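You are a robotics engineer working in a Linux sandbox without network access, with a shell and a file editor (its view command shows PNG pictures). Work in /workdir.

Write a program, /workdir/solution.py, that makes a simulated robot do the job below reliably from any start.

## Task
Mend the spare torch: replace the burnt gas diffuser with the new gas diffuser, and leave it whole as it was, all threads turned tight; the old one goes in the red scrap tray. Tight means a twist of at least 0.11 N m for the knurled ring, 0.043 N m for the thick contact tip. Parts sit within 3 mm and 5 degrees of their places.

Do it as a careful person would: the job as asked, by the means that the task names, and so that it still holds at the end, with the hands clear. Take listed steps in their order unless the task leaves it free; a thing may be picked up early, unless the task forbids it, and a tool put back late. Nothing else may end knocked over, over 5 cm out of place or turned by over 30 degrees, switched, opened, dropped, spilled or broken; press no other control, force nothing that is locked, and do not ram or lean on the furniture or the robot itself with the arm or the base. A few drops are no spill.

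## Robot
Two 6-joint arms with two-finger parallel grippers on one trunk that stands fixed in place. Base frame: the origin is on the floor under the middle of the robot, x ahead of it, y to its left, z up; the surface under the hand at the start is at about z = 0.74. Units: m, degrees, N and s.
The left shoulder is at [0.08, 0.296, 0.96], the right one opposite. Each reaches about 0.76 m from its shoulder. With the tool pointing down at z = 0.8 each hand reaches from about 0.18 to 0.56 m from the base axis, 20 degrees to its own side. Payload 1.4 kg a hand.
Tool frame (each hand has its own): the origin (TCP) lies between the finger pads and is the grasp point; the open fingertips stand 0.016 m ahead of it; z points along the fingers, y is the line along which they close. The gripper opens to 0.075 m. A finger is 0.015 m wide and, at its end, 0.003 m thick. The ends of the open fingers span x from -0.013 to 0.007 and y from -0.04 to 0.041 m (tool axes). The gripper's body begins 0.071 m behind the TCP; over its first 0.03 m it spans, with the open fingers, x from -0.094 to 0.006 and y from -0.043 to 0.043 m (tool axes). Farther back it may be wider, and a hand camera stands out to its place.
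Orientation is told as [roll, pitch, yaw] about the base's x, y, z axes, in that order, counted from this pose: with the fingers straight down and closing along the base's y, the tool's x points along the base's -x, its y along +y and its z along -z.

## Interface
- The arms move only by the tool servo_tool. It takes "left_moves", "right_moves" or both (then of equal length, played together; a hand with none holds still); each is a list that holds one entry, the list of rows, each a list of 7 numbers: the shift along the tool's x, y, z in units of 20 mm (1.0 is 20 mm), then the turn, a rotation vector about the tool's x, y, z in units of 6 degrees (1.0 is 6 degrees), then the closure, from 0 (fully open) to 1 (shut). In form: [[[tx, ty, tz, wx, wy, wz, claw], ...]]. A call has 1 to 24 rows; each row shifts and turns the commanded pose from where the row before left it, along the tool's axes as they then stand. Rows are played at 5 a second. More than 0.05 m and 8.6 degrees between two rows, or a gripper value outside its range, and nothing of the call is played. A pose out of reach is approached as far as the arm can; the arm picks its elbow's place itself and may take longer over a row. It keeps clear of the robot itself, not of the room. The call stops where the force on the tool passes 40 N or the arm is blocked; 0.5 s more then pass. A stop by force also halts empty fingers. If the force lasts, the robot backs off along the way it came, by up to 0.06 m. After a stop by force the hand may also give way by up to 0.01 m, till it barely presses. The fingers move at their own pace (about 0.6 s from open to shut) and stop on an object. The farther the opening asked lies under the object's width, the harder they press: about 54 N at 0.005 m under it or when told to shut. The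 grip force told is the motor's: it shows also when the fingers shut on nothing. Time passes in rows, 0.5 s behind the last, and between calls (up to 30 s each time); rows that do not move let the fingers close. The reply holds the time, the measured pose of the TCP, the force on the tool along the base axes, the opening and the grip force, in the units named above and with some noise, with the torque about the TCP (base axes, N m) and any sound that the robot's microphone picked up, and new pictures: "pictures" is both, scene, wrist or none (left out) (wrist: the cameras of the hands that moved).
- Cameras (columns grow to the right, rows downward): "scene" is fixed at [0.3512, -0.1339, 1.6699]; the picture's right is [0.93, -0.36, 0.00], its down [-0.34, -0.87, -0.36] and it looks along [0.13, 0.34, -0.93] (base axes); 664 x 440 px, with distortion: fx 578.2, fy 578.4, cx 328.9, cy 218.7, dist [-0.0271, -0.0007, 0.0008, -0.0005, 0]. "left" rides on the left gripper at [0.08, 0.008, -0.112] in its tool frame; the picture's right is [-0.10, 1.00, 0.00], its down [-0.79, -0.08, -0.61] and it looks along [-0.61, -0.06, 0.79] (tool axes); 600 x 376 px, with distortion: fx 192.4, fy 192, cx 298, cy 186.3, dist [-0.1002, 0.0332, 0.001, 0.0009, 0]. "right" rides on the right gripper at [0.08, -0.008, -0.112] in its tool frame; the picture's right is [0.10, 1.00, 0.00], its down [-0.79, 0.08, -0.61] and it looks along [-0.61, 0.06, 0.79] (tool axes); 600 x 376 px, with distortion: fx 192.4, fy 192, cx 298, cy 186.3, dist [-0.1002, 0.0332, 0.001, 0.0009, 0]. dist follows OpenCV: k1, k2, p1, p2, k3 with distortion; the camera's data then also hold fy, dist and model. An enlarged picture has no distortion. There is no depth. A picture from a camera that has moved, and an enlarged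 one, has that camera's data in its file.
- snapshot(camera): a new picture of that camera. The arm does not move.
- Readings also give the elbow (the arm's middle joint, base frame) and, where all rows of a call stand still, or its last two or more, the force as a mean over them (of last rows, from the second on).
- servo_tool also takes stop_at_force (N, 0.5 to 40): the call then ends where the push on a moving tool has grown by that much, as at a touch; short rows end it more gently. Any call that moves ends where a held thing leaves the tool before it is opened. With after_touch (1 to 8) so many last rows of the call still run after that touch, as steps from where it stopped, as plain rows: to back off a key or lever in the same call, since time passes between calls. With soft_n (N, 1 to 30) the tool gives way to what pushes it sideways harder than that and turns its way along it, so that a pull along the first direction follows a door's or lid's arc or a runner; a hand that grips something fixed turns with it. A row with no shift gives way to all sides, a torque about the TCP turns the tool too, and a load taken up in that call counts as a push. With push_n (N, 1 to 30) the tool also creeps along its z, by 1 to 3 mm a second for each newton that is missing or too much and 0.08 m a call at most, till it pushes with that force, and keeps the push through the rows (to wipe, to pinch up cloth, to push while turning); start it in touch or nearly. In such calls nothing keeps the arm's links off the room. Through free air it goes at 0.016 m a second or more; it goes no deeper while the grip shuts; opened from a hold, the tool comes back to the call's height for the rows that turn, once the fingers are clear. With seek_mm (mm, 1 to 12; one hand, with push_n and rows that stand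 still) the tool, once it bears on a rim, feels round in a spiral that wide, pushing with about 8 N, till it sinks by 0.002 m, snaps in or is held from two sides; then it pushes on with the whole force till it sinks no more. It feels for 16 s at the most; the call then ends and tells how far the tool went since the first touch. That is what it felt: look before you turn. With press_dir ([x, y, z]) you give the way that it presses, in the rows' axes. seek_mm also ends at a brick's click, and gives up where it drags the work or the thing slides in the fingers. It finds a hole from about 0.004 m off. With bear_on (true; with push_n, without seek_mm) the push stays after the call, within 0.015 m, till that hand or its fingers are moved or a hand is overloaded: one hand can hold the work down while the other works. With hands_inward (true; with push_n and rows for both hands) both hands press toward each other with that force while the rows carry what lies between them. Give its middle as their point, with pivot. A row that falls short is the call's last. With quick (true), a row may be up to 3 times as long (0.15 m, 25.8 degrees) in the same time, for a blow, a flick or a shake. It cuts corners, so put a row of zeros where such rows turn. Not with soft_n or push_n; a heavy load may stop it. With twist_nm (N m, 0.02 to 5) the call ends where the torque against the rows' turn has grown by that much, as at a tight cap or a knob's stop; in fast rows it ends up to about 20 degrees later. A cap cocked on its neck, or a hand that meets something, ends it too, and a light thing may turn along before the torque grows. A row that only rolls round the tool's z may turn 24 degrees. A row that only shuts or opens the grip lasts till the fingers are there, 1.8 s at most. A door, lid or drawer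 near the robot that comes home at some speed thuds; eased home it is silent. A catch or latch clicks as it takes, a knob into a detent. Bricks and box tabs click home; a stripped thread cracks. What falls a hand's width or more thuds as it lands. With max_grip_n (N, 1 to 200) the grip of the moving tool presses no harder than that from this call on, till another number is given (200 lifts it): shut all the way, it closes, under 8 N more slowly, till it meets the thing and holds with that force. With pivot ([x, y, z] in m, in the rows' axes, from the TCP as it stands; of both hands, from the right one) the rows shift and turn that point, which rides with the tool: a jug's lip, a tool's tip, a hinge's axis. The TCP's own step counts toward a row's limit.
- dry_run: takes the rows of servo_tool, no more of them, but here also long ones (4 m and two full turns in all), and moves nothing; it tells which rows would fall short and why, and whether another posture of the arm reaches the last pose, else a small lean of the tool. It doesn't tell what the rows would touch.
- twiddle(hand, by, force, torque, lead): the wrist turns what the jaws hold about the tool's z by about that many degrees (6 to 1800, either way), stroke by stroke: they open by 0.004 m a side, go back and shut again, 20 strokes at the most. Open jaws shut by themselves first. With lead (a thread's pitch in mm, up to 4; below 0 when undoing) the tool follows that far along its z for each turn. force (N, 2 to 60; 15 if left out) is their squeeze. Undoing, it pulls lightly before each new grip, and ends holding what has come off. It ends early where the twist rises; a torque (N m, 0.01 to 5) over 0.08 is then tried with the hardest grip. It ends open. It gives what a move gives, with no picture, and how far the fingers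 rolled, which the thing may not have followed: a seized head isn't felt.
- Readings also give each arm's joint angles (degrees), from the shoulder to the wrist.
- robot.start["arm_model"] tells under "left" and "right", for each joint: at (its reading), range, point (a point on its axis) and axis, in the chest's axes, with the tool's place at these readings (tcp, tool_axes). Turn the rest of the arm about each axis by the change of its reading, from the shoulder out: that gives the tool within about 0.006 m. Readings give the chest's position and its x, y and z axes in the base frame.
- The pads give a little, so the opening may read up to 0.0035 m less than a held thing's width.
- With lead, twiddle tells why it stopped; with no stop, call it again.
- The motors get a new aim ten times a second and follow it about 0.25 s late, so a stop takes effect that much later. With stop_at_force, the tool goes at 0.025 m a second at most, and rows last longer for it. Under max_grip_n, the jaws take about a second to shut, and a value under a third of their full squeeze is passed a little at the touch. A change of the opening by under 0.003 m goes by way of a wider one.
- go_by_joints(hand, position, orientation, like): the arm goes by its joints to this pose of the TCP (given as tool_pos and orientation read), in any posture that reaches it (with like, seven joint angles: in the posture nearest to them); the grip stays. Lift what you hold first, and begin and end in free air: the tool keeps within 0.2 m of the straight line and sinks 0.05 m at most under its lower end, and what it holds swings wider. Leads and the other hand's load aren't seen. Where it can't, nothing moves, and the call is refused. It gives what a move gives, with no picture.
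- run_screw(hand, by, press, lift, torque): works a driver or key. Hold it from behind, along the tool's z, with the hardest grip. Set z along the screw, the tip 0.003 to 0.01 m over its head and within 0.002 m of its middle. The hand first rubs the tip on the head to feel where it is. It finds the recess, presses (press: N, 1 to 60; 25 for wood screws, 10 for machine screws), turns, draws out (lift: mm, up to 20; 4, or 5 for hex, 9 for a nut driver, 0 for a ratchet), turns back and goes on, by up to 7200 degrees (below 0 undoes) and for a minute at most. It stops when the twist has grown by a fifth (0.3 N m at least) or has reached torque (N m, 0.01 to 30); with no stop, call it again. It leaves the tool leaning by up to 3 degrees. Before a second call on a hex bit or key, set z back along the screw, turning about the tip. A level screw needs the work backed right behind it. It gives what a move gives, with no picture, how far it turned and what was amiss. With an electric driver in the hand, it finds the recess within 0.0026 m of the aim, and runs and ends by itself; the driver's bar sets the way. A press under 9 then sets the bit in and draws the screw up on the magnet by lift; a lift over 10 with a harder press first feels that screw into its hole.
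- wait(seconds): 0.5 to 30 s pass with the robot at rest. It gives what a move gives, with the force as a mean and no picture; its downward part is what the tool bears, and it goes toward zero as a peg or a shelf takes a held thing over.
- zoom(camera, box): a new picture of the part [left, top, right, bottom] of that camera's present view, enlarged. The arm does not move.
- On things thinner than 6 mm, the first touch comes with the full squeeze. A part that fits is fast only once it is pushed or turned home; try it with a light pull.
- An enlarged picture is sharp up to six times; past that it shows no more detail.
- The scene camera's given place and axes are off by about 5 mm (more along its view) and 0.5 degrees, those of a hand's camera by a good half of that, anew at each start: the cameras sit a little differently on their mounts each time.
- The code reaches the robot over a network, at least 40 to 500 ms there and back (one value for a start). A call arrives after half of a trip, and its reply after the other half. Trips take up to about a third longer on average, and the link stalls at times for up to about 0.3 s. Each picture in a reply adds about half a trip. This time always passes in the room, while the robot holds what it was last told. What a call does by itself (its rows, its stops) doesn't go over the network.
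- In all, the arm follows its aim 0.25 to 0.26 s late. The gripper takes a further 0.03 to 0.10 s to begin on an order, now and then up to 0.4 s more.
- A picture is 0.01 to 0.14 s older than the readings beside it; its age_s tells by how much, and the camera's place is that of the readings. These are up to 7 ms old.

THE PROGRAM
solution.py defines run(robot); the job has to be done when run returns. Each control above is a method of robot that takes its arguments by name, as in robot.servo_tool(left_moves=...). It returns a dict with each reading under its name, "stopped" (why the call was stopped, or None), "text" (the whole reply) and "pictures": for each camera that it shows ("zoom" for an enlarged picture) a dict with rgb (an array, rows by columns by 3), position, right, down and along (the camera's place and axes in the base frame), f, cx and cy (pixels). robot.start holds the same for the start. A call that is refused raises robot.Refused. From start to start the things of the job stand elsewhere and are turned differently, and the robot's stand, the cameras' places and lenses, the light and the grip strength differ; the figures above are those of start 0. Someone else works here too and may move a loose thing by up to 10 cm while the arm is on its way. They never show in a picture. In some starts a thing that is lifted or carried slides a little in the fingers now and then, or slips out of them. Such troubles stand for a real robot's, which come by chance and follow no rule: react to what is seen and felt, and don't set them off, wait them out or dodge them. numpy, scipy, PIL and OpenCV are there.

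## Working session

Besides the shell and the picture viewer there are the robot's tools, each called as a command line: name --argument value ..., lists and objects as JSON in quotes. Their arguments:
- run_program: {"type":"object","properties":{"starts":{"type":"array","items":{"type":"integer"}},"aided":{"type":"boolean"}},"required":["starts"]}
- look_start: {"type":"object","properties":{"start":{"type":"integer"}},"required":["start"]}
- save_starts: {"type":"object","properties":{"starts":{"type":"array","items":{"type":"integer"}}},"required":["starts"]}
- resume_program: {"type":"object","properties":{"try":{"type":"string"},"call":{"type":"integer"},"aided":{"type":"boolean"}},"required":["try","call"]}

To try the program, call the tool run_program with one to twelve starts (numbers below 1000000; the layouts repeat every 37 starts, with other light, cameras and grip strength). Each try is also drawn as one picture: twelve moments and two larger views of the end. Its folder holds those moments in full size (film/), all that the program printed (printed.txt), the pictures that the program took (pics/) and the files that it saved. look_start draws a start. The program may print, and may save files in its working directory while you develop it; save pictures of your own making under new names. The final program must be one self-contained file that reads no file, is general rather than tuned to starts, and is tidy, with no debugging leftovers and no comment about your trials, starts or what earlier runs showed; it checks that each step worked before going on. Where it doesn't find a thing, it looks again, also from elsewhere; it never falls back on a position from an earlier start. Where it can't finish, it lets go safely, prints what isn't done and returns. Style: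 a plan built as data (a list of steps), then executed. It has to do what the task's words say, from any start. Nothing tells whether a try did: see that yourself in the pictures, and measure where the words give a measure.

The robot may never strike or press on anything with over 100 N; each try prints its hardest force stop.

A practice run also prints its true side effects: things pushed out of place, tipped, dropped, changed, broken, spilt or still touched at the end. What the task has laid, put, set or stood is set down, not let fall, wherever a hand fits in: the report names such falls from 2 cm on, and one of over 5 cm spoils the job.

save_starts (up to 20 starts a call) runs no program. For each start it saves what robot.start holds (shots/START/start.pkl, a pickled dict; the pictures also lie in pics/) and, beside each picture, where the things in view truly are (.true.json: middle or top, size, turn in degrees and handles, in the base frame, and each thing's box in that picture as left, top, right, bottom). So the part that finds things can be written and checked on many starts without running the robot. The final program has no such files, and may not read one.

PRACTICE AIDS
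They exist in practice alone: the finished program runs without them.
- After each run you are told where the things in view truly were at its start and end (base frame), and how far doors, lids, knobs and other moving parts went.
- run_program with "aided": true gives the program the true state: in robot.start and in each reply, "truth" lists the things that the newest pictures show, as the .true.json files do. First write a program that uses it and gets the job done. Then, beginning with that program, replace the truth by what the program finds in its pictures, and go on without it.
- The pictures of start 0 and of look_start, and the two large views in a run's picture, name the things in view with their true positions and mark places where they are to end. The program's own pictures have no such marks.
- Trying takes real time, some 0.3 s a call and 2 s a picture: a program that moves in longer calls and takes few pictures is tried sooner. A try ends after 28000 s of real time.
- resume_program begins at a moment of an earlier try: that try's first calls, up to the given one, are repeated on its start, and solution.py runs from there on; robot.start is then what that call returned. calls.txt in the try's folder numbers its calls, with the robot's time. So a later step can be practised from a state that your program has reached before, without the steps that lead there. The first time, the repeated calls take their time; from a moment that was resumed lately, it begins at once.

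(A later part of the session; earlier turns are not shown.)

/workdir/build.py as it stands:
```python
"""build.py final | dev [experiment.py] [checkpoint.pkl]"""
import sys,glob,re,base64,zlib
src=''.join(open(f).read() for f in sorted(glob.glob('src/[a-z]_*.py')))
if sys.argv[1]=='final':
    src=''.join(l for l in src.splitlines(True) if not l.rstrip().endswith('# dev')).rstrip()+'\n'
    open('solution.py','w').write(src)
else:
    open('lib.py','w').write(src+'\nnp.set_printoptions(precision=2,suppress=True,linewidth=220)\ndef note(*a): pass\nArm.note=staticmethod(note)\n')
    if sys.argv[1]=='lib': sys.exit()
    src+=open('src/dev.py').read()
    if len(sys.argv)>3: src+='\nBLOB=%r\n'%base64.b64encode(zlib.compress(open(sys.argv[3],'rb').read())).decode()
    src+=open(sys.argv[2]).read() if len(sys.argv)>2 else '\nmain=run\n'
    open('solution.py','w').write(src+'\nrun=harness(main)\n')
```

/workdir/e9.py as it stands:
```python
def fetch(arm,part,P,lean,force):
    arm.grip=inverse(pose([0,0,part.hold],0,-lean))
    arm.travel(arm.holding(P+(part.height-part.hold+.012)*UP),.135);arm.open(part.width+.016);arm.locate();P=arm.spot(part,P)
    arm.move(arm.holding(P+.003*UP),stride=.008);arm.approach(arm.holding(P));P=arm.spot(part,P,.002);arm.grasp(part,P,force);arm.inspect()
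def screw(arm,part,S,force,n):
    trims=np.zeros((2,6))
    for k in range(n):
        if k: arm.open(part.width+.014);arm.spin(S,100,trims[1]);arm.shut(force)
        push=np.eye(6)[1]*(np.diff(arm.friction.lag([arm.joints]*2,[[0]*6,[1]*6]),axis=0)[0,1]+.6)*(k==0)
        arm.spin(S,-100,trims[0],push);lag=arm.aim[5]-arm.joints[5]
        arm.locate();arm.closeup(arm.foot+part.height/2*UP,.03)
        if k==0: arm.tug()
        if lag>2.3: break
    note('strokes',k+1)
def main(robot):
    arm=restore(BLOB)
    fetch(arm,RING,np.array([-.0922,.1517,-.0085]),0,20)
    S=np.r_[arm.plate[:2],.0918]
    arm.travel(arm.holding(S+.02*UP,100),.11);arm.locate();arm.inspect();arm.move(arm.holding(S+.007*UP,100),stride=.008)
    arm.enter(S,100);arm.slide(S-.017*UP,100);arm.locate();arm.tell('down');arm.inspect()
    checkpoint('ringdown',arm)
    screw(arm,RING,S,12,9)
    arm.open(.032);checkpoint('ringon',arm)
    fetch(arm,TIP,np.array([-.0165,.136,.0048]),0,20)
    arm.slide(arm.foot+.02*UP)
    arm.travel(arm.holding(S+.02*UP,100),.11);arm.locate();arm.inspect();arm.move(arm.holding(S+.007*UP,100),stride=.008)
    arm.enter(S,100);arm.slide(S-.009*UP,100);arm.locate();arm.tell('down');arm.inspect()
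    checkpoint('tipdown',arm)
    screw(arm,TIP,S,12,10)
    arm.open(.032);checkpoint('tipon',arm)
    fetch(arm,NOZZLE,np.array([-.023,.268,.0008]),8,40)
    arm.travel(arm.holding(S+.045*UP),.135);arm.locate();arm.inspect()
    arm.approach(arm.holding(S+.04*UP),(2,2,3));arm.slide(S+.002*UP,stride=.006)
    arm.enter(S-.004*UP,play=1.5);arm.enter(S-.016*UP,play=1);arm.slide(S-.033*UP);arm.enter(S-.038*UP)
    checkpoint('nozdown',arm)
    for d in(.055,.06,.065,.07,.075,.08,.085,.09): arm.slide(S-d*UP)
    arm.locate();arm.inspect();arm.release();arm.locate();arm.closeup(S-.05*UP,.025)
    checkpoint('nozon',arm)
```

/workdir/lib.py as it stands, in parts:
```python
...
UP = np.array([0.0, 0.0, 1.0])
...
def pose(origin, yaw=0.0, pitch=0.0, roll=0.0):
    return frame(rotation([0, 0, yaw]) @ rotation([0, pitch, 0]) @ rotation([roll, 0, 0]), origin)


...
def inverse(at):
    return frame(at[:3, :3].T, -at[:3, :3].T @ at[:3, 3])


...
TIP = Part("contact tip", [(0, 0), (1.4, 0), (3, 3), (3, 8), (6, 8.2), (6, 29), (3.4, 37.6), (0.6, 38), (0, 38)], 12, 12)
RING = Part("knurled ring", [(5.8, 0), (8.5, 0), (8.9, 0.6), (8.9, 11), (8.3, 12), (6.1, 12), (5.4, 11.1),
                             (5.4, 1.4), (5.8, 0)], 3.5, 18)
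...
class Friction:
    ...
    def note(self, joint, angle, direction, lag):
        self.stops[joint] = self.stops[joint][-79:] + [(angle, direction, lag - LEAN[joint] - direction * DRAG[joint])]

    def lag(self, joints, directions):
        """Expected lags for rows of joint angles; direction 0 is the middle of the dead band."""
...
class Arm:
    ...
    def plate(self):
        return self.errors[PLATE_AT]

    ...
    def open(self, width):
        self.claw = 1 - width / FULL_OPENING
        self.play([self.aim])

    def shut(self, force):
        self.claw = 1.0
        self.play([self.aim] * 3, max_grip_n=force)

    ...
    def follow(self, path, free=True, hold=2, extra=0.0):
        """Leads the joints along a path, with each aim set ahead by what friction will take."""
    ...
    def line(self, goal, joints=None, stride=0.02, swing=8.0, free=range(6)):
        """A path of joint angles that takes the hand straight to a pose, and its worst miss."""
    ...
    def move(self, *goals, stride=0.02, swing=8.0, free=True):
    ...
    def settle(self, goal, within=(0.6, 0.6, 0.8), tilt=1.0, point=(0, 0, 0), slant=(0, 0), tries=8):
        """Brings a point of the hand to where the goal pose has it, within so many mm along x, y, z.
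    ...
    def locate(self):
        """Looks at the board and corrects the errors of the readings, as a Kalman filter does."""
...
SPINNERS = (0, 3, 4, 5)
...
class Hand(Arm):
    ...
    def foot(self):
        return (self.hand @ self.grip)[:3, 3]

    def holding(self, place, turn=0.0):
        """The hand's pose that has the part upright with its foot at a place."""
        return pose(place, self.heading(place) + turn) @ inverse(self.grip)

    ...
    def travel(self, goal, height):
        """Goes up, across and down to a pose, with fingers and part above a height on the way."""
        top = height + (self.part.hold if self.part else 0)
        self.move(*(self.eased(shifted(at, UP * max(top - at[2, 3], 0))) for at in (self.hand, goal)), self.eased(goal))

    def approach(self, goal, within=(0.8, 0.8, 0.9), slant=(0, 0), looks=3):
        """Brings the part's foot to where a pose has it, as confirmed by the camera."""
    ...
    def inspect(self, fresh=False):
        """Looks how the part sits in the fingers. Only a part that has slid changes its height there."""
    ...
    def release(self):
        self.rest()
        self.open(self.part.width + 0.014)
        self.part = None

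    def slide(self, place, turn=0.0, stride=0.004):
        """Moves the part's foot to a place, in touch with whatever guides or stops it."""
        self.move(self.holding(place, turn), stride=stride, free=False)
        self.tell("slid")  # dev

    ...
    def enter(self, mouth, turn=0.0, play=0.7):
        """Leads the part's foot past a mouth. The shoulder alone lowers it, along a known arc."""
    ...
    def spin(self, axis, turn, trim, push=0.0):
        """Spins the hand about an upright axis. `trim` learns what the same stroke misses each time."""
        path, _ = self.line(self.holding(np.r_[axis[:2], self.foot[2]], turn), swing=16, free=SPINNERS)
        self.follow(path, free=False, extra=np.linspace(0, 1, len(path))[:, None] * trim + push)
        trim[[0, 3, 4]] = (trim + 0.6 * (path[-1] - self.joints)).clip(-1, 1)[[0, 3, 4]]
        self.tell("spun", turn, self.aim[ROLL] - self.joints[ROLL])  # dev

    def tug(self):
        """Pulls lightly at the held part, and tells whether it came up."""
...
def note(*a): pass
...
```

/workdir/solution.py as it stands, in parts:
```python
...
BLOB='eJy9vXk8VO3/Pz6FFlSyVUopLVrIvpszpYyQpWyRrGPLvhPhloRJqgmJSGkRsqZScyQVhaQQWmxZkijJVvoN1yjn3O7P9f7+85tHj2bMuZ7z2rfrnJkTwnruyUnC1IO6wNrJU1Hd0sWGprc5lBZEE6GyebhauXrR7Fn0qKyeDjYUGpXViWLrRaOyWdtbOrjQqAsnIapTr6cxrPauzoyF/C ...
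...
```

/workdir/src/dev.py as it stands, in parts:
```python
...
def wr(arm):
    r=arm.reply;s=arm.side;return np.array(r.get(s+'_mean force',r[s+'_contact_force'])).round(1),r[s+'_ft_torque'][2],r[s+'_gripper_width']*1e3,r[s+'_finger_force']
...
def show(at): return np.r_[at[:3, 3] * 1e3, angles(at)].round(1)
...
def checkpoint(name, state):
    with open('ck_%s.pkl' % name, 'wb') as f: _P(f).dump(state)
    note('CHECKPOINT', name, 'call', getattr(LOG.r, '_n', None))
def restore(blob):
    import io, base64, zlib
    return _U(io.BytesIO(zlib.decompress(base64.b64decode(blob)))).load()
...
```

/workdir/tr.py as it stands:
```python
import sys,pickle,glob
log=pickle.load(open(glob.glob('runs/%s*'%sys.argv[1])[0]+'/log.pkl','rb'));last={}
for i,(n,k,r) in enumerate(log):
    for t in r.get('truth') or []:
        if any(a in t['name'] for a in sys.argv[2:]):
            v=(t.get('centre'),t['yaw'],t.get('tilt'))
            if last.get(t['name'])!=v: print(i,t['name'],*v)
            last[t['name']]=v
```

View /workdir/tmp/m.png

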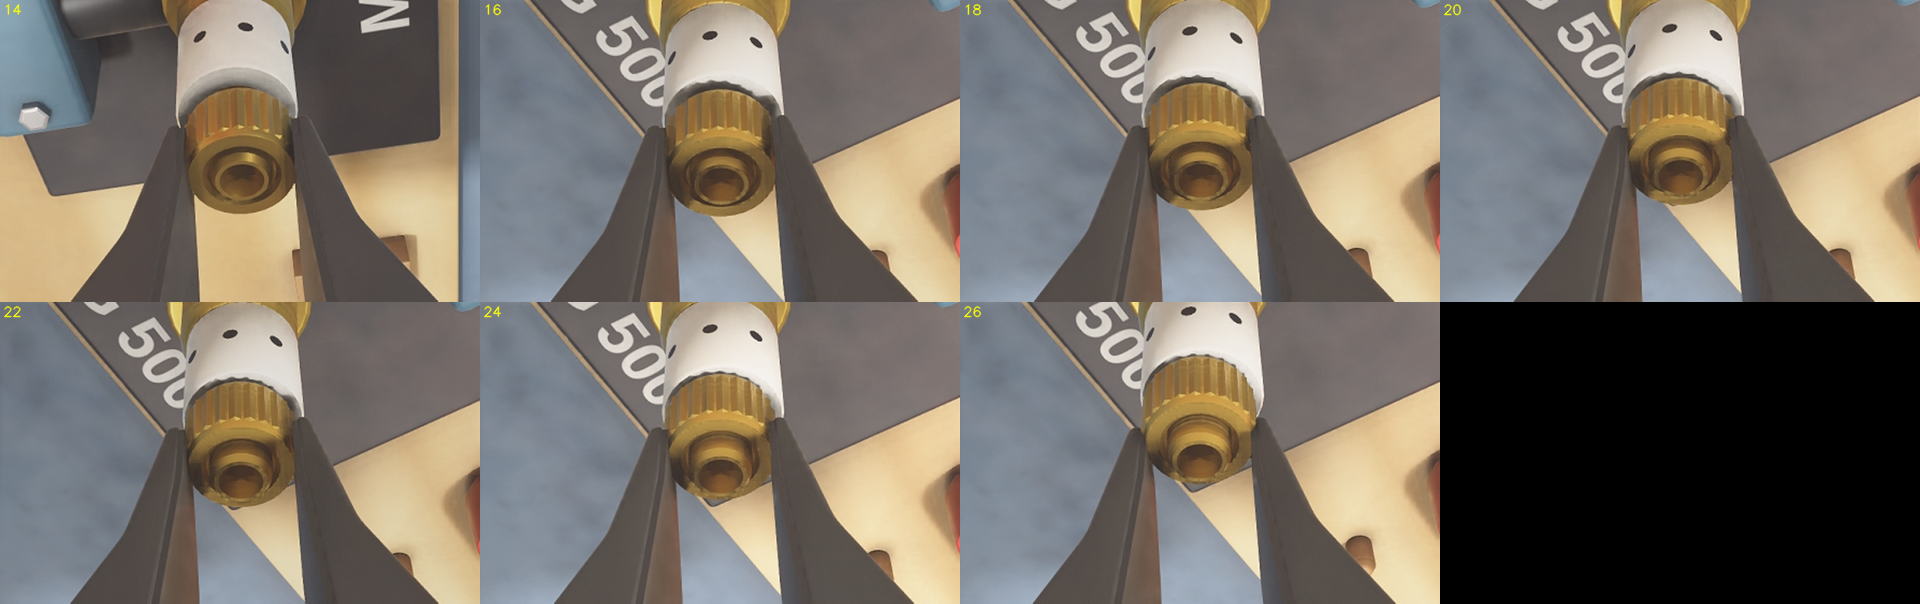

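```bash
cd /workdir
python3 - <<'E'
s=open('e9.py').read()
a=s.index('def screw')
s=s[:a]+'''def screw(arm,part,S,force,n,z):
    trims=np.zeros((2,6))
    for k in range(n+1):
        if k:
            arm.open(part.width+.014);arm.spin(S,100,trims[1]);arm.grip=inverse(pose([0,0,0]));arm.settle(arm.holding(np.r_[S[:2],z],100),(2,2,1.2),2)
            if k==n: return
            arm.shut(force)
        push=np.eye(6)[1]*(np.diff(arm.friction.lag([arm.joints]*2,[[0]*6,[1]*6]),axis=0)[0,1]+.6)*(k==0)
        arm.spin(S,-100,trims[0],push)
        if k==0: arm.tug()
def probe(arm,S,part,turns,name):
    for t in turns:
        path,_=arm.line(arm.holding(np.r_[S[:2],arm.foot[2]],t),swing=5,free=SPINNERS);arm.follow(path,free=False,hold=0)
        note(t,'lag',arm.aim[5]-arm.joints[5],arm.reply['left_ft_torque'],[x['yaw'] for x in arm.reply['truth'] if name in x['name']],show(arm.hand),*wr(arm)[2:])
def main(robot):
    arm=restore(BLOB);S=np.r_[arm.plate[:2],.0918]
    screw(arm,RING,S,25,5,.079);arm.locate()
    checkpoint('ring5',arm)
    arm.shut(30);probe(arm,S,RING,range(90,-41,-10),'ring')
    arm.open(.032);arm.spin(S,100,np.zeros(6));arm.settle(arm.holding(np.r_[S[:2],.079],100),(2,2,1.2),2);arm.locate()
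    checkpoint('ringon',arm)
    arm.shut(200);probe(arm,S,RING,range(90,19,-10),'ring')
    arm.open(.032)
    fetch(arm,TIP,np.array([-.0165,.136,.0048]),0,20)
    arm.slide(arm.foot+.02*UP)
    arm.travel(arm.holding(S+.02*UP,100),.11);arm.locate();arm.inspect();arm.move(arm.holding(S+.007*UP,100),stride=.008)
    arm.enter(S,100);arm.slide(S-.009*UP,100);arm.locate();arm.tell('down');arm.inspect()
    checkpoint('tipdown',arm)
    screw(arm,TIP,S,20,7,.097);arm.locate()
    arm.shut(25);probe(arm,S,TIP,range(90,-21,-10),'tip')
    arm.open(.032);arm.spin(S,100,np.zeros(6));arm.settle(arm.holding(np.r_[S[:2],.097],100),(2,2,1.2),2);arm.locate()
    arm.shut(200);probe(arm,S,TIP,range(90,19,-10),'tip')
'''+s[s.index("    arm.open(.032);checkpoint('tipon'"):]
open('e10.py','w').write(s)
E
python3 build.py dev e10.py runs/011_start0/ck_ringdown.pkl
```

```text
(no output)
```

resume_program --try "011_start0" --call 497 --aided true

```text
start 0: the program ran to its end; ended at 1297 s after 233 calls; force stops 0; side effects: tn nozzle is still touched; tn nut is still touched; picture: runs/012_start0/film.png
truly, at the start (base frame, m): new gas diffuser middle [0.417, 0.049, 0.761], turned 120.0 degrees; thick contact tip middle [0.452, 0.2, 0.852], turned -90.0 degrees; copper nozzle middle [0.452, 0.2, 0.831], turned -90.0 degrees; scrap top [0.52, 0.057, 0.754], turned 3.0 degrees; spare torch neck middle [0.505, 0.2, 0.795], turned -90.0 degrees; torch parts board middle [0.52, 0.2, 0.751], turned -90.0 degrees; red scrap tray middle [0.52, 0.057, 0.762], turned 3.0 degrees
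truly, at the end (base frame, m): new gas diffuser middle [0.474, 0.213, 0.814], turned 42.0 degrees; knurled ring middle [0.474, 0.214, 0.831], turned -33.0 degrees; thick contact tip middle [0.445, 0.162, 0.768], turned -46.0 degrees; copper nozzle middle [0.453, 0.188, 0.806], turned -22.0 degrees; burnt gas diffuser middle [0.52, 0.057, 0.765], turned -103.0 degrees; scrap top [0.52, 0.057, 0.754], turned 3.0 degrees; spare torch neck middle [0.521, 0.191, 0.795], turned -116.0 degrees; torch parts board middle [0.52, 0.2, 0.751], turned -90.0 degrees; red scrap tray middle [0.52, 0.057, 0.762], turned 3.0 degrees; torch leaflet middle [0.792, 0.152, 0.873], turned -84.0 degrees
```

```bash
cd /workdir && grep -v -e locate -e spun runs/012_start0/dbg.txt | cut -c1-200; tail -1 runs/012_start0/calls.txt
```

```text
#2 p0 851s tug 0.727 [-1.9 2.1 82.8 -116.1 2.7 -0.9] foot [-1.79 2.48 79.17] [-0. 0.1 -9.5] -0.01 17.3 16.3
#24 p1 907s CHECKPOINT ring5 call 25
#26 p1 911s 90 lag -0.542 [-0.02, 0.02, 0.11] [99.0] [0.2 1.1 78.5 75.7 0.2 0.3] 16.1 26
#27 p1 912s 80 lag -0.695 [-0.04, 0.04, 0.08] [89.0] [-0.1 0. 78.7 65.5 0.1 0.3] 16.1 26.5
#28 p1 914s 70 lag -0.662 [0.01, 0.07, 0.03] [79.0] [-0. 0.5 78.5 55.4 0.4 0.2] 16.1 25.9
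#29 p1 915s 60 lag -0.623 [-0.05, 0.04, 0.06] [69.0] [-0.2 0. 78.5 45.3 0.3 0.2] 16.1 26.2
#30 p1 917s 50 lag -0.599 [-0.04, 0.1, 0.06] [59.0] [-0.3 -0.1 78.5 35.4 0.3 0.2] 16.1 26.7
#31 p1 918s 40 lag -0.868 [-0.06, 0.07, 0.05] [49.0] [-0.2 -0. 78.6 25.7 0.2 0.2] 16.1 26
#32 p1 920s 30 lag -1.17 [-0.12, 0.07, 0.09] [40.0] [-0.3 0.4 78.5 16.1 0.4 0. ] 16.1 26.3
#33 p1 921s 20 lag -1.5 [-0.1, 0.12, 0.12] [30.0] [-0.4 0.5 78.6 6.4 0.3 0. ] 16.1 26.3
#34 p1 923s 10 lag -2.08 [-0.02, -0.01, 0.24] [22.0] [-0.2 0.6 78.6 -3. 0.3 -0. ] 16.1 26.1
#35 p1 925s 0 lag -2.11 [-0.07, 0.1, 0.23] [18.0] [0.4 0.4 78.6 -13. 0.1 -0.1] 16.5 28.3
#36 p1 926s -10 lag -2.25 [0.06, -0.06, 0.27] [18.0] [-0.5 0.6 78.5 -22.3 0.3 -0.1] 16.9 30.9
#37 p1 928s -20 lag -1.41 [0.11, -0.07, 0.17] [17.0] [0.5 -0.4 78.6 -33.7 0.1 -0. ] 16.8 29.9
#38 p1 930s -30 lag -0.707 [0.02, -0.11, 0.06] [17.0] [-0.1 -0.2 78.6 -44.5 0.3 0. ] 16.3 26.9
#39 p1 932s -40 lag -2.07 [0.07, -0.16, 0.16] [17.0] [0.4 -1.3 78.3 -53.1 -0.2 -0.4] 15.8 32.3
#42 p2 936s CHECKPOINT ringon call 43
#44 p2 939s 90 lag -2.88 [-0.03, -0.1, 0.41] [12.0] [0. 0.7 78.1 77.8 -0. 0.3] 15.7 54.1
#45 p2 941s 80 lag -3.32 [0.19, -0.06, 0.43] [4.0] [0. 0.9 78.3 68.2 0.1 0.3] 15.8 53.5
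#46 p2 942s 70 lag -3.89 [0.05, -0.02, 0.53] [-4.0] [0.5 1.9 78.3 58.7 -0.1 0.3] 15.8 53.5
#47 p2 944s 60 lag -3.82 [-0.07, -0.12, 0.51] [-10.0] [1.9 4.1 78.2 48.8 -0.5 0.4] 16.2 54.2
#48 p2 946s 50 lag -3.28 [-0.13, -0.02, 0.43] [-15.0] [4.6 6. 78.4 38.7 -1.2 0.4] 16.5 54.1
#49 p2 947s 40 lag -2.63 [-0.15, -0.1, 0.41] [-20.0] [8.8 8.7 78.3 28.4 -2. 0.5] 16.6 54.2
#50 p2 949s 30 lag -2.72 [-0.27, -0.1, 0.36] [-26.0] [12.2 11.2 78.5 18.9 -2.7 1. ] 16.7 54.1
#51 p2 951s 20 lag -2.81 [-0.27, -0.13, 0.39] [-33.0] [18.4 12.9 78.9 9.3 -3.8 1.4] 16.7 53.7
#56 p4 958s spot contact tip [-16.5 136. 4.8] [-16.66 136.48 4.81] 0.769
#61 p6 966s approached [-16.5 136.8 17.3 5.3 0.2 0. ] foot [-16.56 136.8 5.3 ] [-1.6 -0.1 0.8] 0 27.6 0
#62 p7 966s spot contact tip [-16.66 136.48 4.81] [-16.85 136.3 4.81] 0.554
#65 p8 970s grasped [-16.5 136. 17.5 5.3 0.2 0. ] foot [-16.85 136.3 4.81] [0.5 0.2 -0.1] 0.01 11.5 20.4
#66 p9 970s inspect contact tip [-0.3 0.3 -12.7 0. -0.2 -0. ] [0.6 -0.3 -12.7 0. -0. -0.5] 0.741 [0.7 -0.4 -12.9 0. 0.1 -0.7] 0.795
#67 p9 973s slid [-13.4 136. 39.9 5.1 -0.3 0.4] foot [-12.8 135.87 27.24] [-0.1 0.4 -1.8] -0.01 11.5 20.3
#70 p11 978s inspect contact tip [0.6 -0.3 -12.7 0. -0. -0.5] [-0. 0. -12.7 -0. 0.9 -0.1] 0.67 [0.3 -0.1 -13.3 -0. 1.7 -0.1] 0.661
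#78 p13 993s approached [1.2 0.5 108.6 84.5 -0.9 0.3] foot [1.15 0.73 95.92] [0.1 -0.1 -0.8] -0.05 11.4 20.6
#79 p13 996s entered [-0.38 0.7 91.8 ] [-1. -0.2 98.4 84.3 -1. 1.6] foot [-1.39 0.07 85.73] [-1. 0.3 0.7] 0.02 11.4 20.7
#81 p14 998s slid [-1. 0.1 96.3 84.6 -0.9 0.3] foot [-1.06 0.32 83.65] [3.7 -1.1 -0.6] -0.08 11.4 20.7
#82 p15 998s down [-1.1 0.1 96.3 84.6 -0.9 0.3] foot [-1.18 0.26 83.63] [3.7 -1.1 -0.6] -0.08 11.4 20.7
#83 p16 998s inspect contact tip [-0. 0. -12.7 -0. 0.9 -0.1] [0. 0. -12.7 -0. 0.8 -0.1] 0.75 [0.4 -0. -13.2 -0. 1.1 -0.1] 0.786
#83 p16 998s CHECKPOINT tipdown call 84
#85 p16 1004s tug 8.34 [0.8 0.4 99.5 -115.7 -0.8 -0.8] foot [0.55 0.27 86.85] [-0.1 0. -2.1] -0.03 11.4 20.7
#119 p17 1094s 90 lag -0.0673 [-0.02, 0.02, 0.0] [-60.0] [-1.9 1.5 98.4 75.1 -0.1 0.7] 0.1 31.2
#120 p17 1096s 80 lag -0.207 [0.01, 0.04, 0.03] [-60.0] [-1.7 1.5 98.6 65.2 -0.1 0.7] 0.1 31.2
#121 p17 1097s 70 lag -0.216 [0.01, 0.02, 0.01] [-60.0] [-2.3 1.6 99.1 54.9 0.2 0.8] 0.1 31.1
#122 p17 1098s 60 lag -0.238 [0.02, 0.04, 0.02] [-60.0] [-1.4 0.8 99.4 45.3 0.4 0.4] 0.1 31
#123 p17 1100s 50 lag -0.33 [0.05, 0.05, -0.01] [-60.0] [-3.3 0.9 99.5 35.2 0.4 0.9] 0.1 30.9
#124 p17 1101s 40 lag -0.406 [0.06, 0.04, 0.04] [-60.0] [-2.5 2.1 99.7 25.5 0.7 0.5] 0.1 31.4
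#125 p17 1103s 30 lag -0.268 [0.05, 0.08, 0.02] [-60.0] [-2.2 1. 100. 15.2 0.6 0.5] 0.1 31.2
#126 p17 1104s 20 lag -0.403 [0.04, 0.07, 0.01] [-60.0] [-2.2 1.1 100.3 5.3 0.6 0.5] 0.1 31.1
#127 p17 1106s 10 lag -0.29 [0.0, 0.04, 0.02] [-60.0] [-1.5 1.3 100.5 -4.8 0.5 0.1] 0.1 30.8
#128 p17 1107s 0 lag 0.016 [0.03, 0.02, -0.02] [-60.0] [-1.3 2.7 100.6 -15. 0.6 0.4] 0.1 31.2
#129 p17 1109s -10 lag -0.386 [0.02, 0.03, 0.02] [-60.0] [-0.3 1.5 100.8 -24.3 0.3 0.2] 0.1 30.8
#130 p17 1110s -20 lag -0.441 [0.01, 0.02, 0.07] [-60.0] [-1.7 1.7 100.9 -34.7 0.8 0.4] 0.1 31.1
#138 p18 1125s 90 lag -0.305 [-0.02, 0.07, 0.03] [-60.0] [-1.1 2.4 96.1 75.4 -0.1 0.4] 0.1 41.4
#139 p18 1127s 80 lag -0.212 [0.05, 0.0, 0.02] [-60.0] [-2.7 2.4 96.3 65.3 -0. 0.7] 0.1 41.3
#140 p18 1128s 70 lag -0.0759 [0.05, 0.03, 0.04] [-60.0] [-2.9 2.5 96.5 55. 0.3 0.7] 0.1 41.8
#141 p18 1129s 60 lag -0.157 [0.03, 0.04, 0.04] [-60.0] [-1.6 2.1 96.8 45.2 0.1 0.4] 0.1 41.7
#142 p18 1131s 50 lag -0.169 [0.04, 0.02, 0.03] [-60.0] [-2.3 0.9 97. 35.2 0.5 0.3] 0.1 41.8
#143 p18 1132s 40 lag -0.144 [0.04, 0.07, 0.02] [-60.0] [-2.3 1.4 97.3 25.1 0.3 0.5] 0.1 41.1
#144 p18 1134s 30 lag -0.244 [0.05, 0.05, 0.03] [-60.0] [-1.7 1. 97.7 15.3 0.4 0. ] 0.1 41.9
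#145 p18 1136s 20 lag -0.289 [0.06, 0.04, 0.01] [-60.0] [-1.1 1.2 97.9 5.2 0.1 0.3] 0.1 41.4
#146 p18 1136s CHECKPOINT tipon call 147
#151 p20 1144s spot nozzle [-23. 268. 0.8] [-23.98 268.9 0.79] 0.744
#159 p22 1160s approached [-23.9 268.7 23.8 24.2 -7.9 0. ] foot [-23.97 268.71 0.84] [-2.4 -0.8 0.5] -0.02 43.9 0.1
#160 p23 1160s spot nozzle [-23.98 268.9 0.79] [-23.99 267.22 0.76] 0.761
#163 p24 1164s grasped [-23.6 268.4 24.3 24.2 -7.9 0. ] foot [-23.99 267.22 0.76] [-1.2 -0. -0.2] -0.01 27.9 32.7
#164 p25 1164s inspect nozzle [-4. -0.9 -23.2 -0. 7.9 -0. ] [-3.9 -0.1 -23.2 -0. 8.4 -0.2] 0.772 [-3.8 -0.1 -23.3 -0. 8.5 -0.2] 0.749
#168 p27 1171s inspect nozzle [-3.9 -0.1 -23.2 -0. 8.4 -0.2] [-3.8 -0.2 -23.2 -0. 8.4 -0.1] 0.755 [-3.6 -0.2 -23.5 -0. 8.6 -0.2] 0.735
#169 p28 1171s approached [-0.5 -0.6 157.9 -14.7 -7.6 0. ] foot [-1.19 -0.59 134.38] [-3.9 1.3 -2.6] 0.04 27.9 33.1
#170 p28 1175s slid [-2.9 3.3 115.8 -14.3 -7.6 0.1] foot [-3.62 3.42 92.21] [0.2 -0.4 0.2] 0 27.9 32.8
#175 p30 1182s approached [0.6 1.1 116.3 -14.5 -8.3 0.1] foot [0.16 1.11 92.72] [2.1 -0.2 -2.2] 0.04 27.9 33.3
#176 p30 1185s entered [-0.38 0.7 87.8 ] [-2.6 2.5 103.4 -14.4 -6.5 0.1] foot [-3.7 2.66 79.89] [-1.9 0.6 -1.1] 0 27.9 32.6
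#185 p33 1200s approached [0.9 0.4 103.3 -14.6 -8.2 -0.1] foot [0.38 0.31 79.75] [0.2 0. -1.7] 0.05 27.9 32.8
#186 p33 1203s entered [-0.38 0.7 75.8 ] [-2.3 1.1 91.8 -14.6 -6.5 -0.1] foot [-3.39 1.21 68.25] [-1.8 0.7 -1. ] 0.02 27.9 32.8
#188 p34 1205s slid [0.2 0.5 83.4 -14.6 -8. 0. ] foot [-0.32 0.45 59.84] [3.1 -0.8 -1.5] -0.03 27.9 33.1
#216 p38 1264s approached [0.4 0.8 80. -14.6 -7.8 0.1] foot [-0.18 0.86 56.5 ] [-3. 1.6 0.2] 0.02 27.9 32.6
#217 p38 1267s entered [-0.38 0.7 53.8 ] [0.2 1.8 79. -14.5 -7.6 0.1] foot [-0.53 1.87 55.45] [-4.4 0.9 3.5] 0.05 27.9 32.7
#218 p38 1272s wiggled [-6.8 2.9 68.9 -14.5 -5.3 -0.3] foot [-8.41 3.06 45.41] [-1.4 0.6 -0.5] 0 27.9 33
#219 p39 1272s CHECKPOINT nozdown call 220
#220 p39 1274s slid [-4.7 0.9 68.4 -14.3 -7.7 0.1] foot [-5.4 0.91 44.85] [1.1 -0.5 2. ] -0.02 27.9 32.6
#221 p39 1276s slid [-4.7 1.2 67.4 -14.5 -7.7 0.1] foot [-5.37 1.3 43.86] [-3.6 -1.8 11. ] 0.05 27.9 32.8
#222 p39 1279s slid [-4.5 1.5 66.5 -14.4 -7.8 0.2] foot [-5.13 1.58 42.98] [-4. 0. 15.3] 0.06 27.9 32.7
#223 p39 1282s slid [-4.6 2.3 66. -14.3 -7.8 0.2] foot [-5.21 2.33 42.44] [-5.4 0.6 15.6] 0.11 27.9 32.9
#224 p39 1284s slid [-5.1 2. 64.6 -14.4 -7.9 0.3] foot [-5.65 2.12 41.08] [-6.1 0.4 17.5] 0.1 27.9 32.6
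#225 p39 1288s slid [-4.9 2.3 63.8 -14.4 -8.1 0.3] foot [-5.42 2.34 40.24] [-7.3 0.6 21.7] 0.16 27.9 33.2
#226 p39 1291s slid [-5.3 2.8 61.8 -14.4 -8.2 0.3] foot [-5.78 2.88 38.29] [-8.3 1.1 22.3] 0.13 27.9 33
#227 p39 1294s slid [-5.4 2.4 61. -14.4 -8.1 0.4] foot [-5.88 2.48 37.45] [-9.9 1.3 24.6] 0.15 27.9 33.1
#229 p41 1294s inspect nozzle [-3.8 -0.2 -23.2 -0. 8.4 -0.1] [-3.9 -0. -23.3 -0. 8.4 -0. ] 0.741 [-3.8 -0. -23.5 -0. 8.7 -0. ] 0.744
#233 p43 1296s CHECKPOINT nozon call 234
#233 p43 1296s cpu 5.36
730 1296.8 s zoom
```

```bash
cd /workdir
python3 - <<'E'
s=open('e10.py').read()
a=s.index("    screw(arm,RING,S,25,5");b=s.index("    fetch(arm,TIP")
s=s[:a]+s[b:]
s=s.replace("    arm.shut(200);probe(arm,S,TIP,range(90,19,-10),'tip')\n","")
s=s.replace("    checkpoint('nozon',arm)\n","""    checkpoint('nozon',arm)
    arm.shut(40);arm.slide(S+.045*UP);arm.travel(arm.holding(np.array([-.02,.268,.02])),.135);arm.slide(np.array([-.02,.268,-.003]));arm.release()
    arm.grip=np.eye(4);arm.travel(arm.holding(S+.04*UP,100),.135);arm.locate();arm.move(arm.holding(S+.007*UP,100),stride=.008);arm.approach(arm.holding(S+.005*UP,100))
    for f in(40,200):
        arm.shut(f);probe(arm,S,TIP,range(90,9,-10) if f==40 else range(0,-81,-10),'tip');arm.open(.03)
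""")
s=s.replace("for d in(.055,.06,.065,.07,.075,.08,.085,.09)","for d in(.052,.055,.058,.061,.064,.067,.07,.075,.08)")
open('e11.py','w').write(s)
E
python3 build.py dev e11.py runs/012_start0/ck_ringon.pkl
```

```text
(no output)
```

resume_program --try "012_start0" --call 539 --aided true

```text
start 0: the program ran to its end; ended at 1557 s after 303 calls; force stops 0; side effects: tn nozzle is still touched; picture: runs/013_start0/film.png
truly, at the start (base frame, m): new gas diffuser middle [0.417, 0.049, 0.761], turned 120.0 degrees; thick contact tip middle [0.452, 0.2, 0.852], turned -90.0 degrees; copper nozzle middle [0.452, 0.2, 0.831], turned -90.0 degrees; scrap top [0.52, 0.057, 0.754], turned 3.0 degrees; spare torch neck middle [0.505, 0.2, 0.795], turned -90.0 degrees; torch parts board middle [0.52, 0.2, 0.751], turned -90.0 degrees; red scrap tray middle [0.52, 0.057, 0.762], turned 3.0 degrees
truly, at the end (base frame, m): new gas diffuser middle [0.449, 0.2, 0.814], turned 68.0 degrees; knurled ring middle [0.449, 0.201, 0.831], turned 16.0 degrees; thick contact tip middle [0.449, 0.201, 0.853], turned -131.0 degrees; copper nozzle middle [0.433, 0.465, 0.796], turned -51.0 degrees; burnt gas diffuser middle [0.52, 0.057, 0.765], turned -103.0 degrees; scrap top [0.52, 0.057, 0.754], turned 3.0 degrees; spare torch neck middle [0.502, 0.2, 0.795], turned -91.0 degrees; torch parts board middle [0.52, 0.2, 0.751], turned -90.0 degrees; red scrap tray middle [0.52, 0.057, 0.762], turned 3.0 degrees
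EXC                                                                                                                    ~~~~~~~~~~~^^
  File "solution.py", line 768, in release
    self.open(self.part.width + 0.014)
              ^^^^^^^^^^^^^^^
AttributeError: 'NoneType' object has no attribute 'width'
```

```bash
cd /workdir && grep -v -e locate -e "spun 100" runs/013_start0/dbg.txt | cut -c1-200; tail -1 runs/013_start0/calls.txt; python3 tr.py 013 nozzle | tail -22
```

```text
#5 p2 944s spot contact tip [-16.5 136. 4.8] [-16.61 136.57 4.8 ] 0.63
#9 p4 950s approached [-17.3 136.7 16.6 5.4 0.3 0.1] foot [-17.38 136.75 4.6 ] [-1.6 -0.1 0.8] 0.02 28.1 0
#10 p5 950s spot contact tip [-16.61 136.57 4.8 ] [-16.01 136.31 4.81] 0.589
#13 p6 953s grasped [-17.1 136.1 16.8 5.4 0.2 -0. ] foot [-16.01 136.31 4.81] [-0.2 -0.1 -0.2] 0.02 11.5 19.2
#14 p7 953s inspect contact tip [1.1 0.1 -11.9 -0. -0.2 0. ] [1.3 -0.2 -11.9 0. -0.2 -0.4] 0.759 [1.5 -0.3 -12.2 0. -0. -0.5] 0.741
#15 p7 956s slid [-14.6 136. 39.6 5.3 -0.3 0.3] foot [-13.2 136. 27.64] [-0.2 0.7 -2.3] -0.01 11.5 19.7
#18 p9 962s inspect contact tip [1.3 -0.2 -11.9 0. -0.2 -0.4] [0.4 -0. -11.9 -0. 0.8 -0.2] 0.634 [0.4 -0.1 -12.1 -0. 1.4 -0.2] 0.688
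#27 p11 979s approached [0.9 -0.1 107.9 84.7 -1. 0. ] foot [0.95 0.53 95.95] [-1.6 0.5 -0.1] -0.04 11.5 19
#28 p11 982s entered [-0.38 0.69 91.8 ] [-0.1 -0.2 99.8 84.5 -1.2 0.9] foot [-0.25 0.5 87.88] [-1.3 0.9 1.6] -0.01 11.7 20
#30 p12 984s slid [-0.3 1.5 99.7 84.8 -1.1 0.3] foot [-0.32 2.12 87.75] [3.5 -1.2 1.1] 0.02 11.3 19.4
#31 p13 984s down [-0.7 1. 99.6 84.7 -1.1 0.3] foot [-0.64 1.58 87.69] [3.5 -1.2 1.1] 0.02 11.3 19.4
#32 p14 984s inspect contact tip [0.4 -0. -11.9 -0. 0.8 -0.2] [-0.5 -0.1 -11.9 -0. 3. -0.3] 0.723 [-0.5 -0.1 -12.2 -0. 3.8 -0.4] 0.688
#32 p14 984s CHECKPOINT tipdown call 33
#33 p14 988s spun -100 1.63 [-2. 1. 98.5 -115.9 -2.8 -0.4] foot [-2.15 1.04 86.53] [-2. -0.3 2.3] -0.02 11.3 18.8
#34 p14 990s tug 0.644 [-2.2 1.4 99.1 -115.7 -2.8 -0.5] foot [-2.36 1.43 87.17] [-1.1 -0.2 -9.2] -0.02 11.4 19.3
#36 p14 992s !! servo_tool None ["left hand out of reach, approached as far as the arm can: row 1 (row 1: the arm can't take that pose from this posture; short by 0.0 m and 3.0 degrees)"]
#40 p14 1004s spun -100 3.03 [-0.5 0.5 96.6 -117.7 1. 2.3] foot [-0.47 0.49 96.6 ] [5.6 -0.6 -0.7] -0.06 12 17.5
#52 p14 1035s spun -100 3.31 [-2.3 0.3 102.4 -118. 0.7 1.8] foot [-2.3 0.27 102.41] [4.9 -0.4 -1.6] -0.06 11.4 19.4
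#64 p14 1064s spun -100 3.07 [-2.5 -0.7 105.6 -117.9 0.1 1.8] foot [-2.47 -0.69 105.65] [4.2 0.4 -0.3] -0.05 11.2 24.9
#76 p14 1096s spun -100 3.01 [-2.7 -1.1 102.7 -118. 0.2 1.3] foot [-2.66 -1.06 102.66] [4.3 -0.2 -1.1] -0.05 11.4 16.9
#88 p14 1127s spun -100 3.09 [-2.2 -0.2 104.9 -118.2 0.2 1. ] foot [-2.17 -0.21 104.93] [3. -0.7 -2.5] -0.04 11.3 16.7
#100 p14 1157s spun -100 3.11 [-2.1 -0.9 103. -118.2 -0.4 1.1] foot [-2.15 -0.89 102.95] [3.5 0. -2.3] -0.02 11.5 17.8
#113 p15 1185s 90 lag 1.27 [0.01, 0.11, 0.04] [-76.0] [0.5 0.8 104. 73.6 -0.4 -0.9] 11.2 23.5
#114 p15 1186s 80 lag 1.27 [0.08, 0.13, 0.05] [-86.0] [0.6 0.3 104.1 63.6 -0.3 -1. ] 11.2 23.9
#115 p15 1188s 70 lag 1.37 [0.09, 0.27, 0.04] [-96.0] [0.9 0.9 104.1 53.6 -0.4 -1.2] 11.2 24.1
#116 p15 1189s 60 lag 1.44 [0.04, 0.14, 0.04] [-107.0] [1. 1.1 104.2 43.5 -0.8 -1.1] 11.2 24.2
#117 p15 1191s 50 lag 1.56 [0.01, 0.13, 0.05] [-117.0] [1. 0.9 104.2 33.3 -1. -1. ] 11.2 24.6
#118 p15 1192s 40 lag 1.36 [0.01, 0.13, 0.04] [-127.0] [1. 0.8 104.1 23.4 -1.3 -0.7] 11.2 24.4
#119 p15 1194s 30 lag 1.24 [0.01, 0.13, 0.03] [-137.0] [1.1 0.6 104.1 13.5 -1.6 -0.3] 11.2 24
#120 p15 1195s 20 lag 1.09 [0.1, 0.06, 0.06] [-147.0] [1. -0.1 104.2 3.6 -1.6 -0.4] 11.2 23.9
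#121 p15 1196s 10 lag 1.02 [-0.05, 0.07, 0.02] [-157.0] [1. 0.2 104.2 -6.4 -1.7 0.1] 11.3 24
#122 p15 1198s 0 lag 0.985 [0.06, 0.05, 0.06] [-167.0] [1.1 -0.3 104.3 -16.3 -1.7 0.1] 11.3 23.7
#123 p15 1199s -10 lag 0.793 [-0.12, 0.06, 0.05] [-177.0] [1.1 -0.3 104. -26.1 -1.6 0.8] 11.3 23.8
#124 p15 1201s -20 lag 0.522 [0.07, 0.02, 0.05] [173.0] [1.1 -0.5 103.9 -35.9 -1.6 0.7] 11.3 24.1
#136 p16 1224s CHECKPOINT tipon call 137
#141 p18 1232s spot nozzle [-23. 268. 0.8] [-23.99 268.91 0.78] 0.83
#166 p22 1286s approached [-24.3 268.8 23.2 24.1 -7.7 -0. ] foot [-24.44 268.73 0.19] [1.6 0. 0.4] 0.04 44.1 0.1
#167 p23 1286s spot nozzle [-23.99 268.91 0.78] [-22.89 267.49 0.76] 0.738
#170 p24 1289s grasped [-24. 267.9 23.4 24. -7.7 -0.2] foot [-22.89 267.49 0.76] [-0.7 -0.1 0.3] -0.01 27.9 32.7
#171 p25 1289s inspect nozzle [-2.2 -0.8 -22.6 0. 7.7 0.2] [-2.2 0. -22.6 -0. 7.9 -0. ] 0.755 [-2. -0. -22.9 0. 8.3 0. ] 0.741
#175 p27 1296s inspect nozzle [-2.2 0. -22.6 -0. 7.9 -0. ] [-2.1 -0. -22.6 0. 7.8 0.1] 0.744 [-1.9 -0. -23.1 0. 8.4 0. ] 0.718
#181 p29 1307s approached [-1.6 1.5 153.8 -15.2 -7.6 0.5] foot [-0.64 1.49 131.09] [-1. 0.4 -1.4] -0.04 27.9 32.3
#182 p29 1310s slid [-6.2 4.3 110.3 -15. -7.6 0.5] foot [-5.28 4.3 87.66] [0.2 -0.6 3.2] 0 27.9 32.4
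#190 p31 1324s approached [0.6 2. 115. -14.3 -7.9 0.4] foot [1.6 1.87 92.35] [-3.3 1.1 -2. ] 0.02 27.9 32.7
#191 p31 1327s entered [-0.38 0.69 87.8 ] [-2.4 4.7 104.8 -14.1 -6.4 0.6] foot [-1.91 4.88 82.13] [-0.1 -0.4 0.6] 0.02 27.9 32.8
#220 p36 1385s approached [-1.6 4. 106.5 -14.4 -8.4 0.8] foot [-0.38 4.03 83.86] [3.1 -1.4 -2. ] 0 27.9 32.6
#221 p36 1388s entered [-0.38 0.69 75.8 ] [-3.2 4.2 96.3 -14.5 -7.2 0.6] foot [-2.41 4.25 73.65] [-3.2 1.2 7.2] 0 27.9 32.4
#222 p36 1392s wiggled [-3. 3.8 96.4 -14.5 -7.1 0.7] foot [-2.2 3.87 73.69] [-4.8 1.2 6.9] -0.01 27.9 32.6
#224 p37 1395s slid [-3.9 -0. 101. -14.7 -7.2 -0.2] foot [-3.14 -0.29 78.34] [0.3 0.4 -3.3] -0.02 27.9 32.4
#225 p38 1395s inspect nozzle [-2.1 -0. -22.6 0. 7.8 0.1] [-1.3 -0. -22.6 -0. 9.1 -0.1] 0.644 [-1.6 -0.1 -21.9 -0. 8.3 -0.2] 0.726
#253 p42 1454s approached [-3.7 2.4 100.8 -14.6 -8.7 0.3] foot [-1.58 1.93 78.33] [2.8 -0.9 -1.8] -0.05 27.9 32.8
#254 p42 1457s entered [-0.38 0.69 75.8 ] [-5. 3.2 95.5 -14.6 -7.9 0.2] foot [-3.26 2.81 72.97] [-2.9 0.8 4.6] 0 27.9 32.7
#255 p42 1462s wiggled [-3.9 1.4 86.2 -14.8 -7.3 0.4] foot [-2.29 1.08 63.68] [-0.5 1.1 -0.5] 0.01 27.9 32.6
#257 p43 1464s slid [-3.1 0.2 80.9 -14.5 -9.4 -0.2] foot [-0.81 -0.55 58.38] [4.4 -0.6 -1.6] -0.05 27.9 32.4
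#278 p47 1506s approached [-2.9 1.1 76.6 -14.3 -8.8 0.1] foot [-0.77 0.57 54.05] [-1.2 0.1 -0.4] 0 27.9 33
#279 p47 1509s entered [-0.38 0.69 53.8 ] [-2.9 1.1 75.4 -14.3 -8.7 0.1] foot [-0.85 0.54 52.91] [0.4 -0.2 -0.2] -0.02 27.9 32.6
#280 p47 1514s wiggled [-2.8 1.5 72.4 -14.4 -8.4 0.4] foot [-0.83 1.07 49.86] [-0.6 0.5 -1.1] 0.01 27.9 32.6
#281 p48 1514s CHECKPOINT nozdown call 282
#282 p48 1516s slid [-2.1 1.3 65.2 -14.7 -9.6 0.2] foot [0.27 0.76 42.72] [1.5 -0.3 8.9] 0.05 27.9 32.5
#283 p48 1518s slid [-2.2 0.9 65. -14.6 -9.6 0.2] foot [0.25 0.34 42.56] [-0.4 0.7 6.8] -0.02 27.9 32.2
#284 p48 1520s slid [-1.8 1.7 63.6 -14.5 -10.4 0.2] foot [0.97 1.05 41.16] [0.7 0.2 11.1] 0.02 27.9 32.6
#285 p48 1522s slid [-1.4 2. 64. -14.6 -10.3 0.3] foot [1.29 1.37 41.53] [-4.1 1.2 3.6] 0 27.9 32.3
#286 p48 1524s slid [-1.4 1.7 63.9 -14.5 -10.3 0.2] foot [1.28 1.09 41.41] [-5. 1.7 5.5] -0.04 27.9 32.4
#287 p48 1527s !! servo_tool None ['heard: snap']
#287 p48 1527s slid [-1.7 1.2 59.3 -14.6 -11. 0.2] foot [1.27 0.45 36.88] [-0.2 0.5 11.1] 0.04 27.9 32.5
#288 p48 1529s slid [-1.4 0.8 59.6 -14.7 -10.9 0.2] foot [1.55 0.06 37.21] [-5.3 1.6 5.4] 0 27.9 33.1
#289 p48 1532s slid [-1.5 1. 59.3 -14.6 -10.8 0.2] foot [1.36 0.28 36.89] [-4.8 1.6 7.6] -0.1 27.9 32.6
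#290 p48 1534s slid [-1.7 0.3 58.5 -14.7 -10.9 0.2] foot [1.22 -0.38 36.08] [-4.6 1.3 14. ] 0.01 27.9 32.9
#292 p50 1534s inspect nozzle [-1.3 -0. -22.6 -0. 9.1 -0.1] [-2.1 0.2 -22.6 -0. 12.8 -0.1] 0.57 [-2.5 0.2 -21.6 0. 11.5 0.1] 0.59
#296 p52 1538s CHECKPOINT nozon call 297
#298 p52 1545s !! servo_tool None ['heard: pop']
#299 p52 1547s slid [-9.6 1.9 166. -14.1 -13.6 0.1] foot [-6.37 1.25 143.55] [-0.1 0.2 -3.2] -0.05 27.9 32.3
#302 p52 1556s slid [-19.3 266.7 24.3 23.9 -13.3 -0.4] foot [-16.45 267.99 1.88] [0.1 0.6 0.3] 0.02 27.9 32.2
#303 p52 1557s Traceback (most recent call last): File "solution.py", line 880, in run try: main(LOG) ~~~~^^^^^ File "solution.py", line 924, in main arm.shut(40);arm.slide(S+.045*UP);arm.travel(arm.h
#303 p52 1557s cpu 6.34
842 1556.6 s servo_tool
271 copper nozzle [0.45, 0.2, 0.847] -90.0 3
272 copper nozzle [0.451, 0.2, 0.852] -90.0 4
273 copper nozzle [0.451, 0.201, 0.848] -90.0 3
274 copper nozzle [0.451, 0.199, 0.852] -90.0 3
275 copper nozzle [0.45, 0.201, 0.847] -90.0 3
276 copper nozzle [0.451, 0.2, 0.853] -90.0 4
277 copper nozzle [0.45, 0.2, 0.848] -90.0 3
279 copper nozzle [0.45, 0.2, 0.847] -90.0 3
280 copper nozzle [0.45, 0.201, 0.844] -90.0 3
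282 copper nozzle [0.45, 0.2, 0.837] -90.0 2
284 copper nozzle [0.45, 0.2, 0.835] -90.0 2
285 copper nozzle [0.451, 0.2, 0.835] -90.0 2
287 copper nozzle [0.451, 0.2, 0.832] -90.0 2
288 copper nozzle [0.451, 0.2, 0.831] -90.0 2
290 copper nozzle [0.451, 0.2, 0.831] -90.0 1
293 copper nozzle [0.451, 0.2, 0.831] -90.0 2
298 copper nozzle [0.444, 0.202, 0.929] -89.0 3
299 copper nozzle [0.442, 0.202, 0.936] -89.0 4
300 copper nozzle [0.423, 0.463, 0.803] -51.0 1
301 copper nozzle [0.422, 0.462, 0.801] -51.0 1
302 copper nozzle [0.433, 0.466, 0.796] -51.0 4
303 copper nozzle [0.433, 0.465, 0.796] -51.0 4
```

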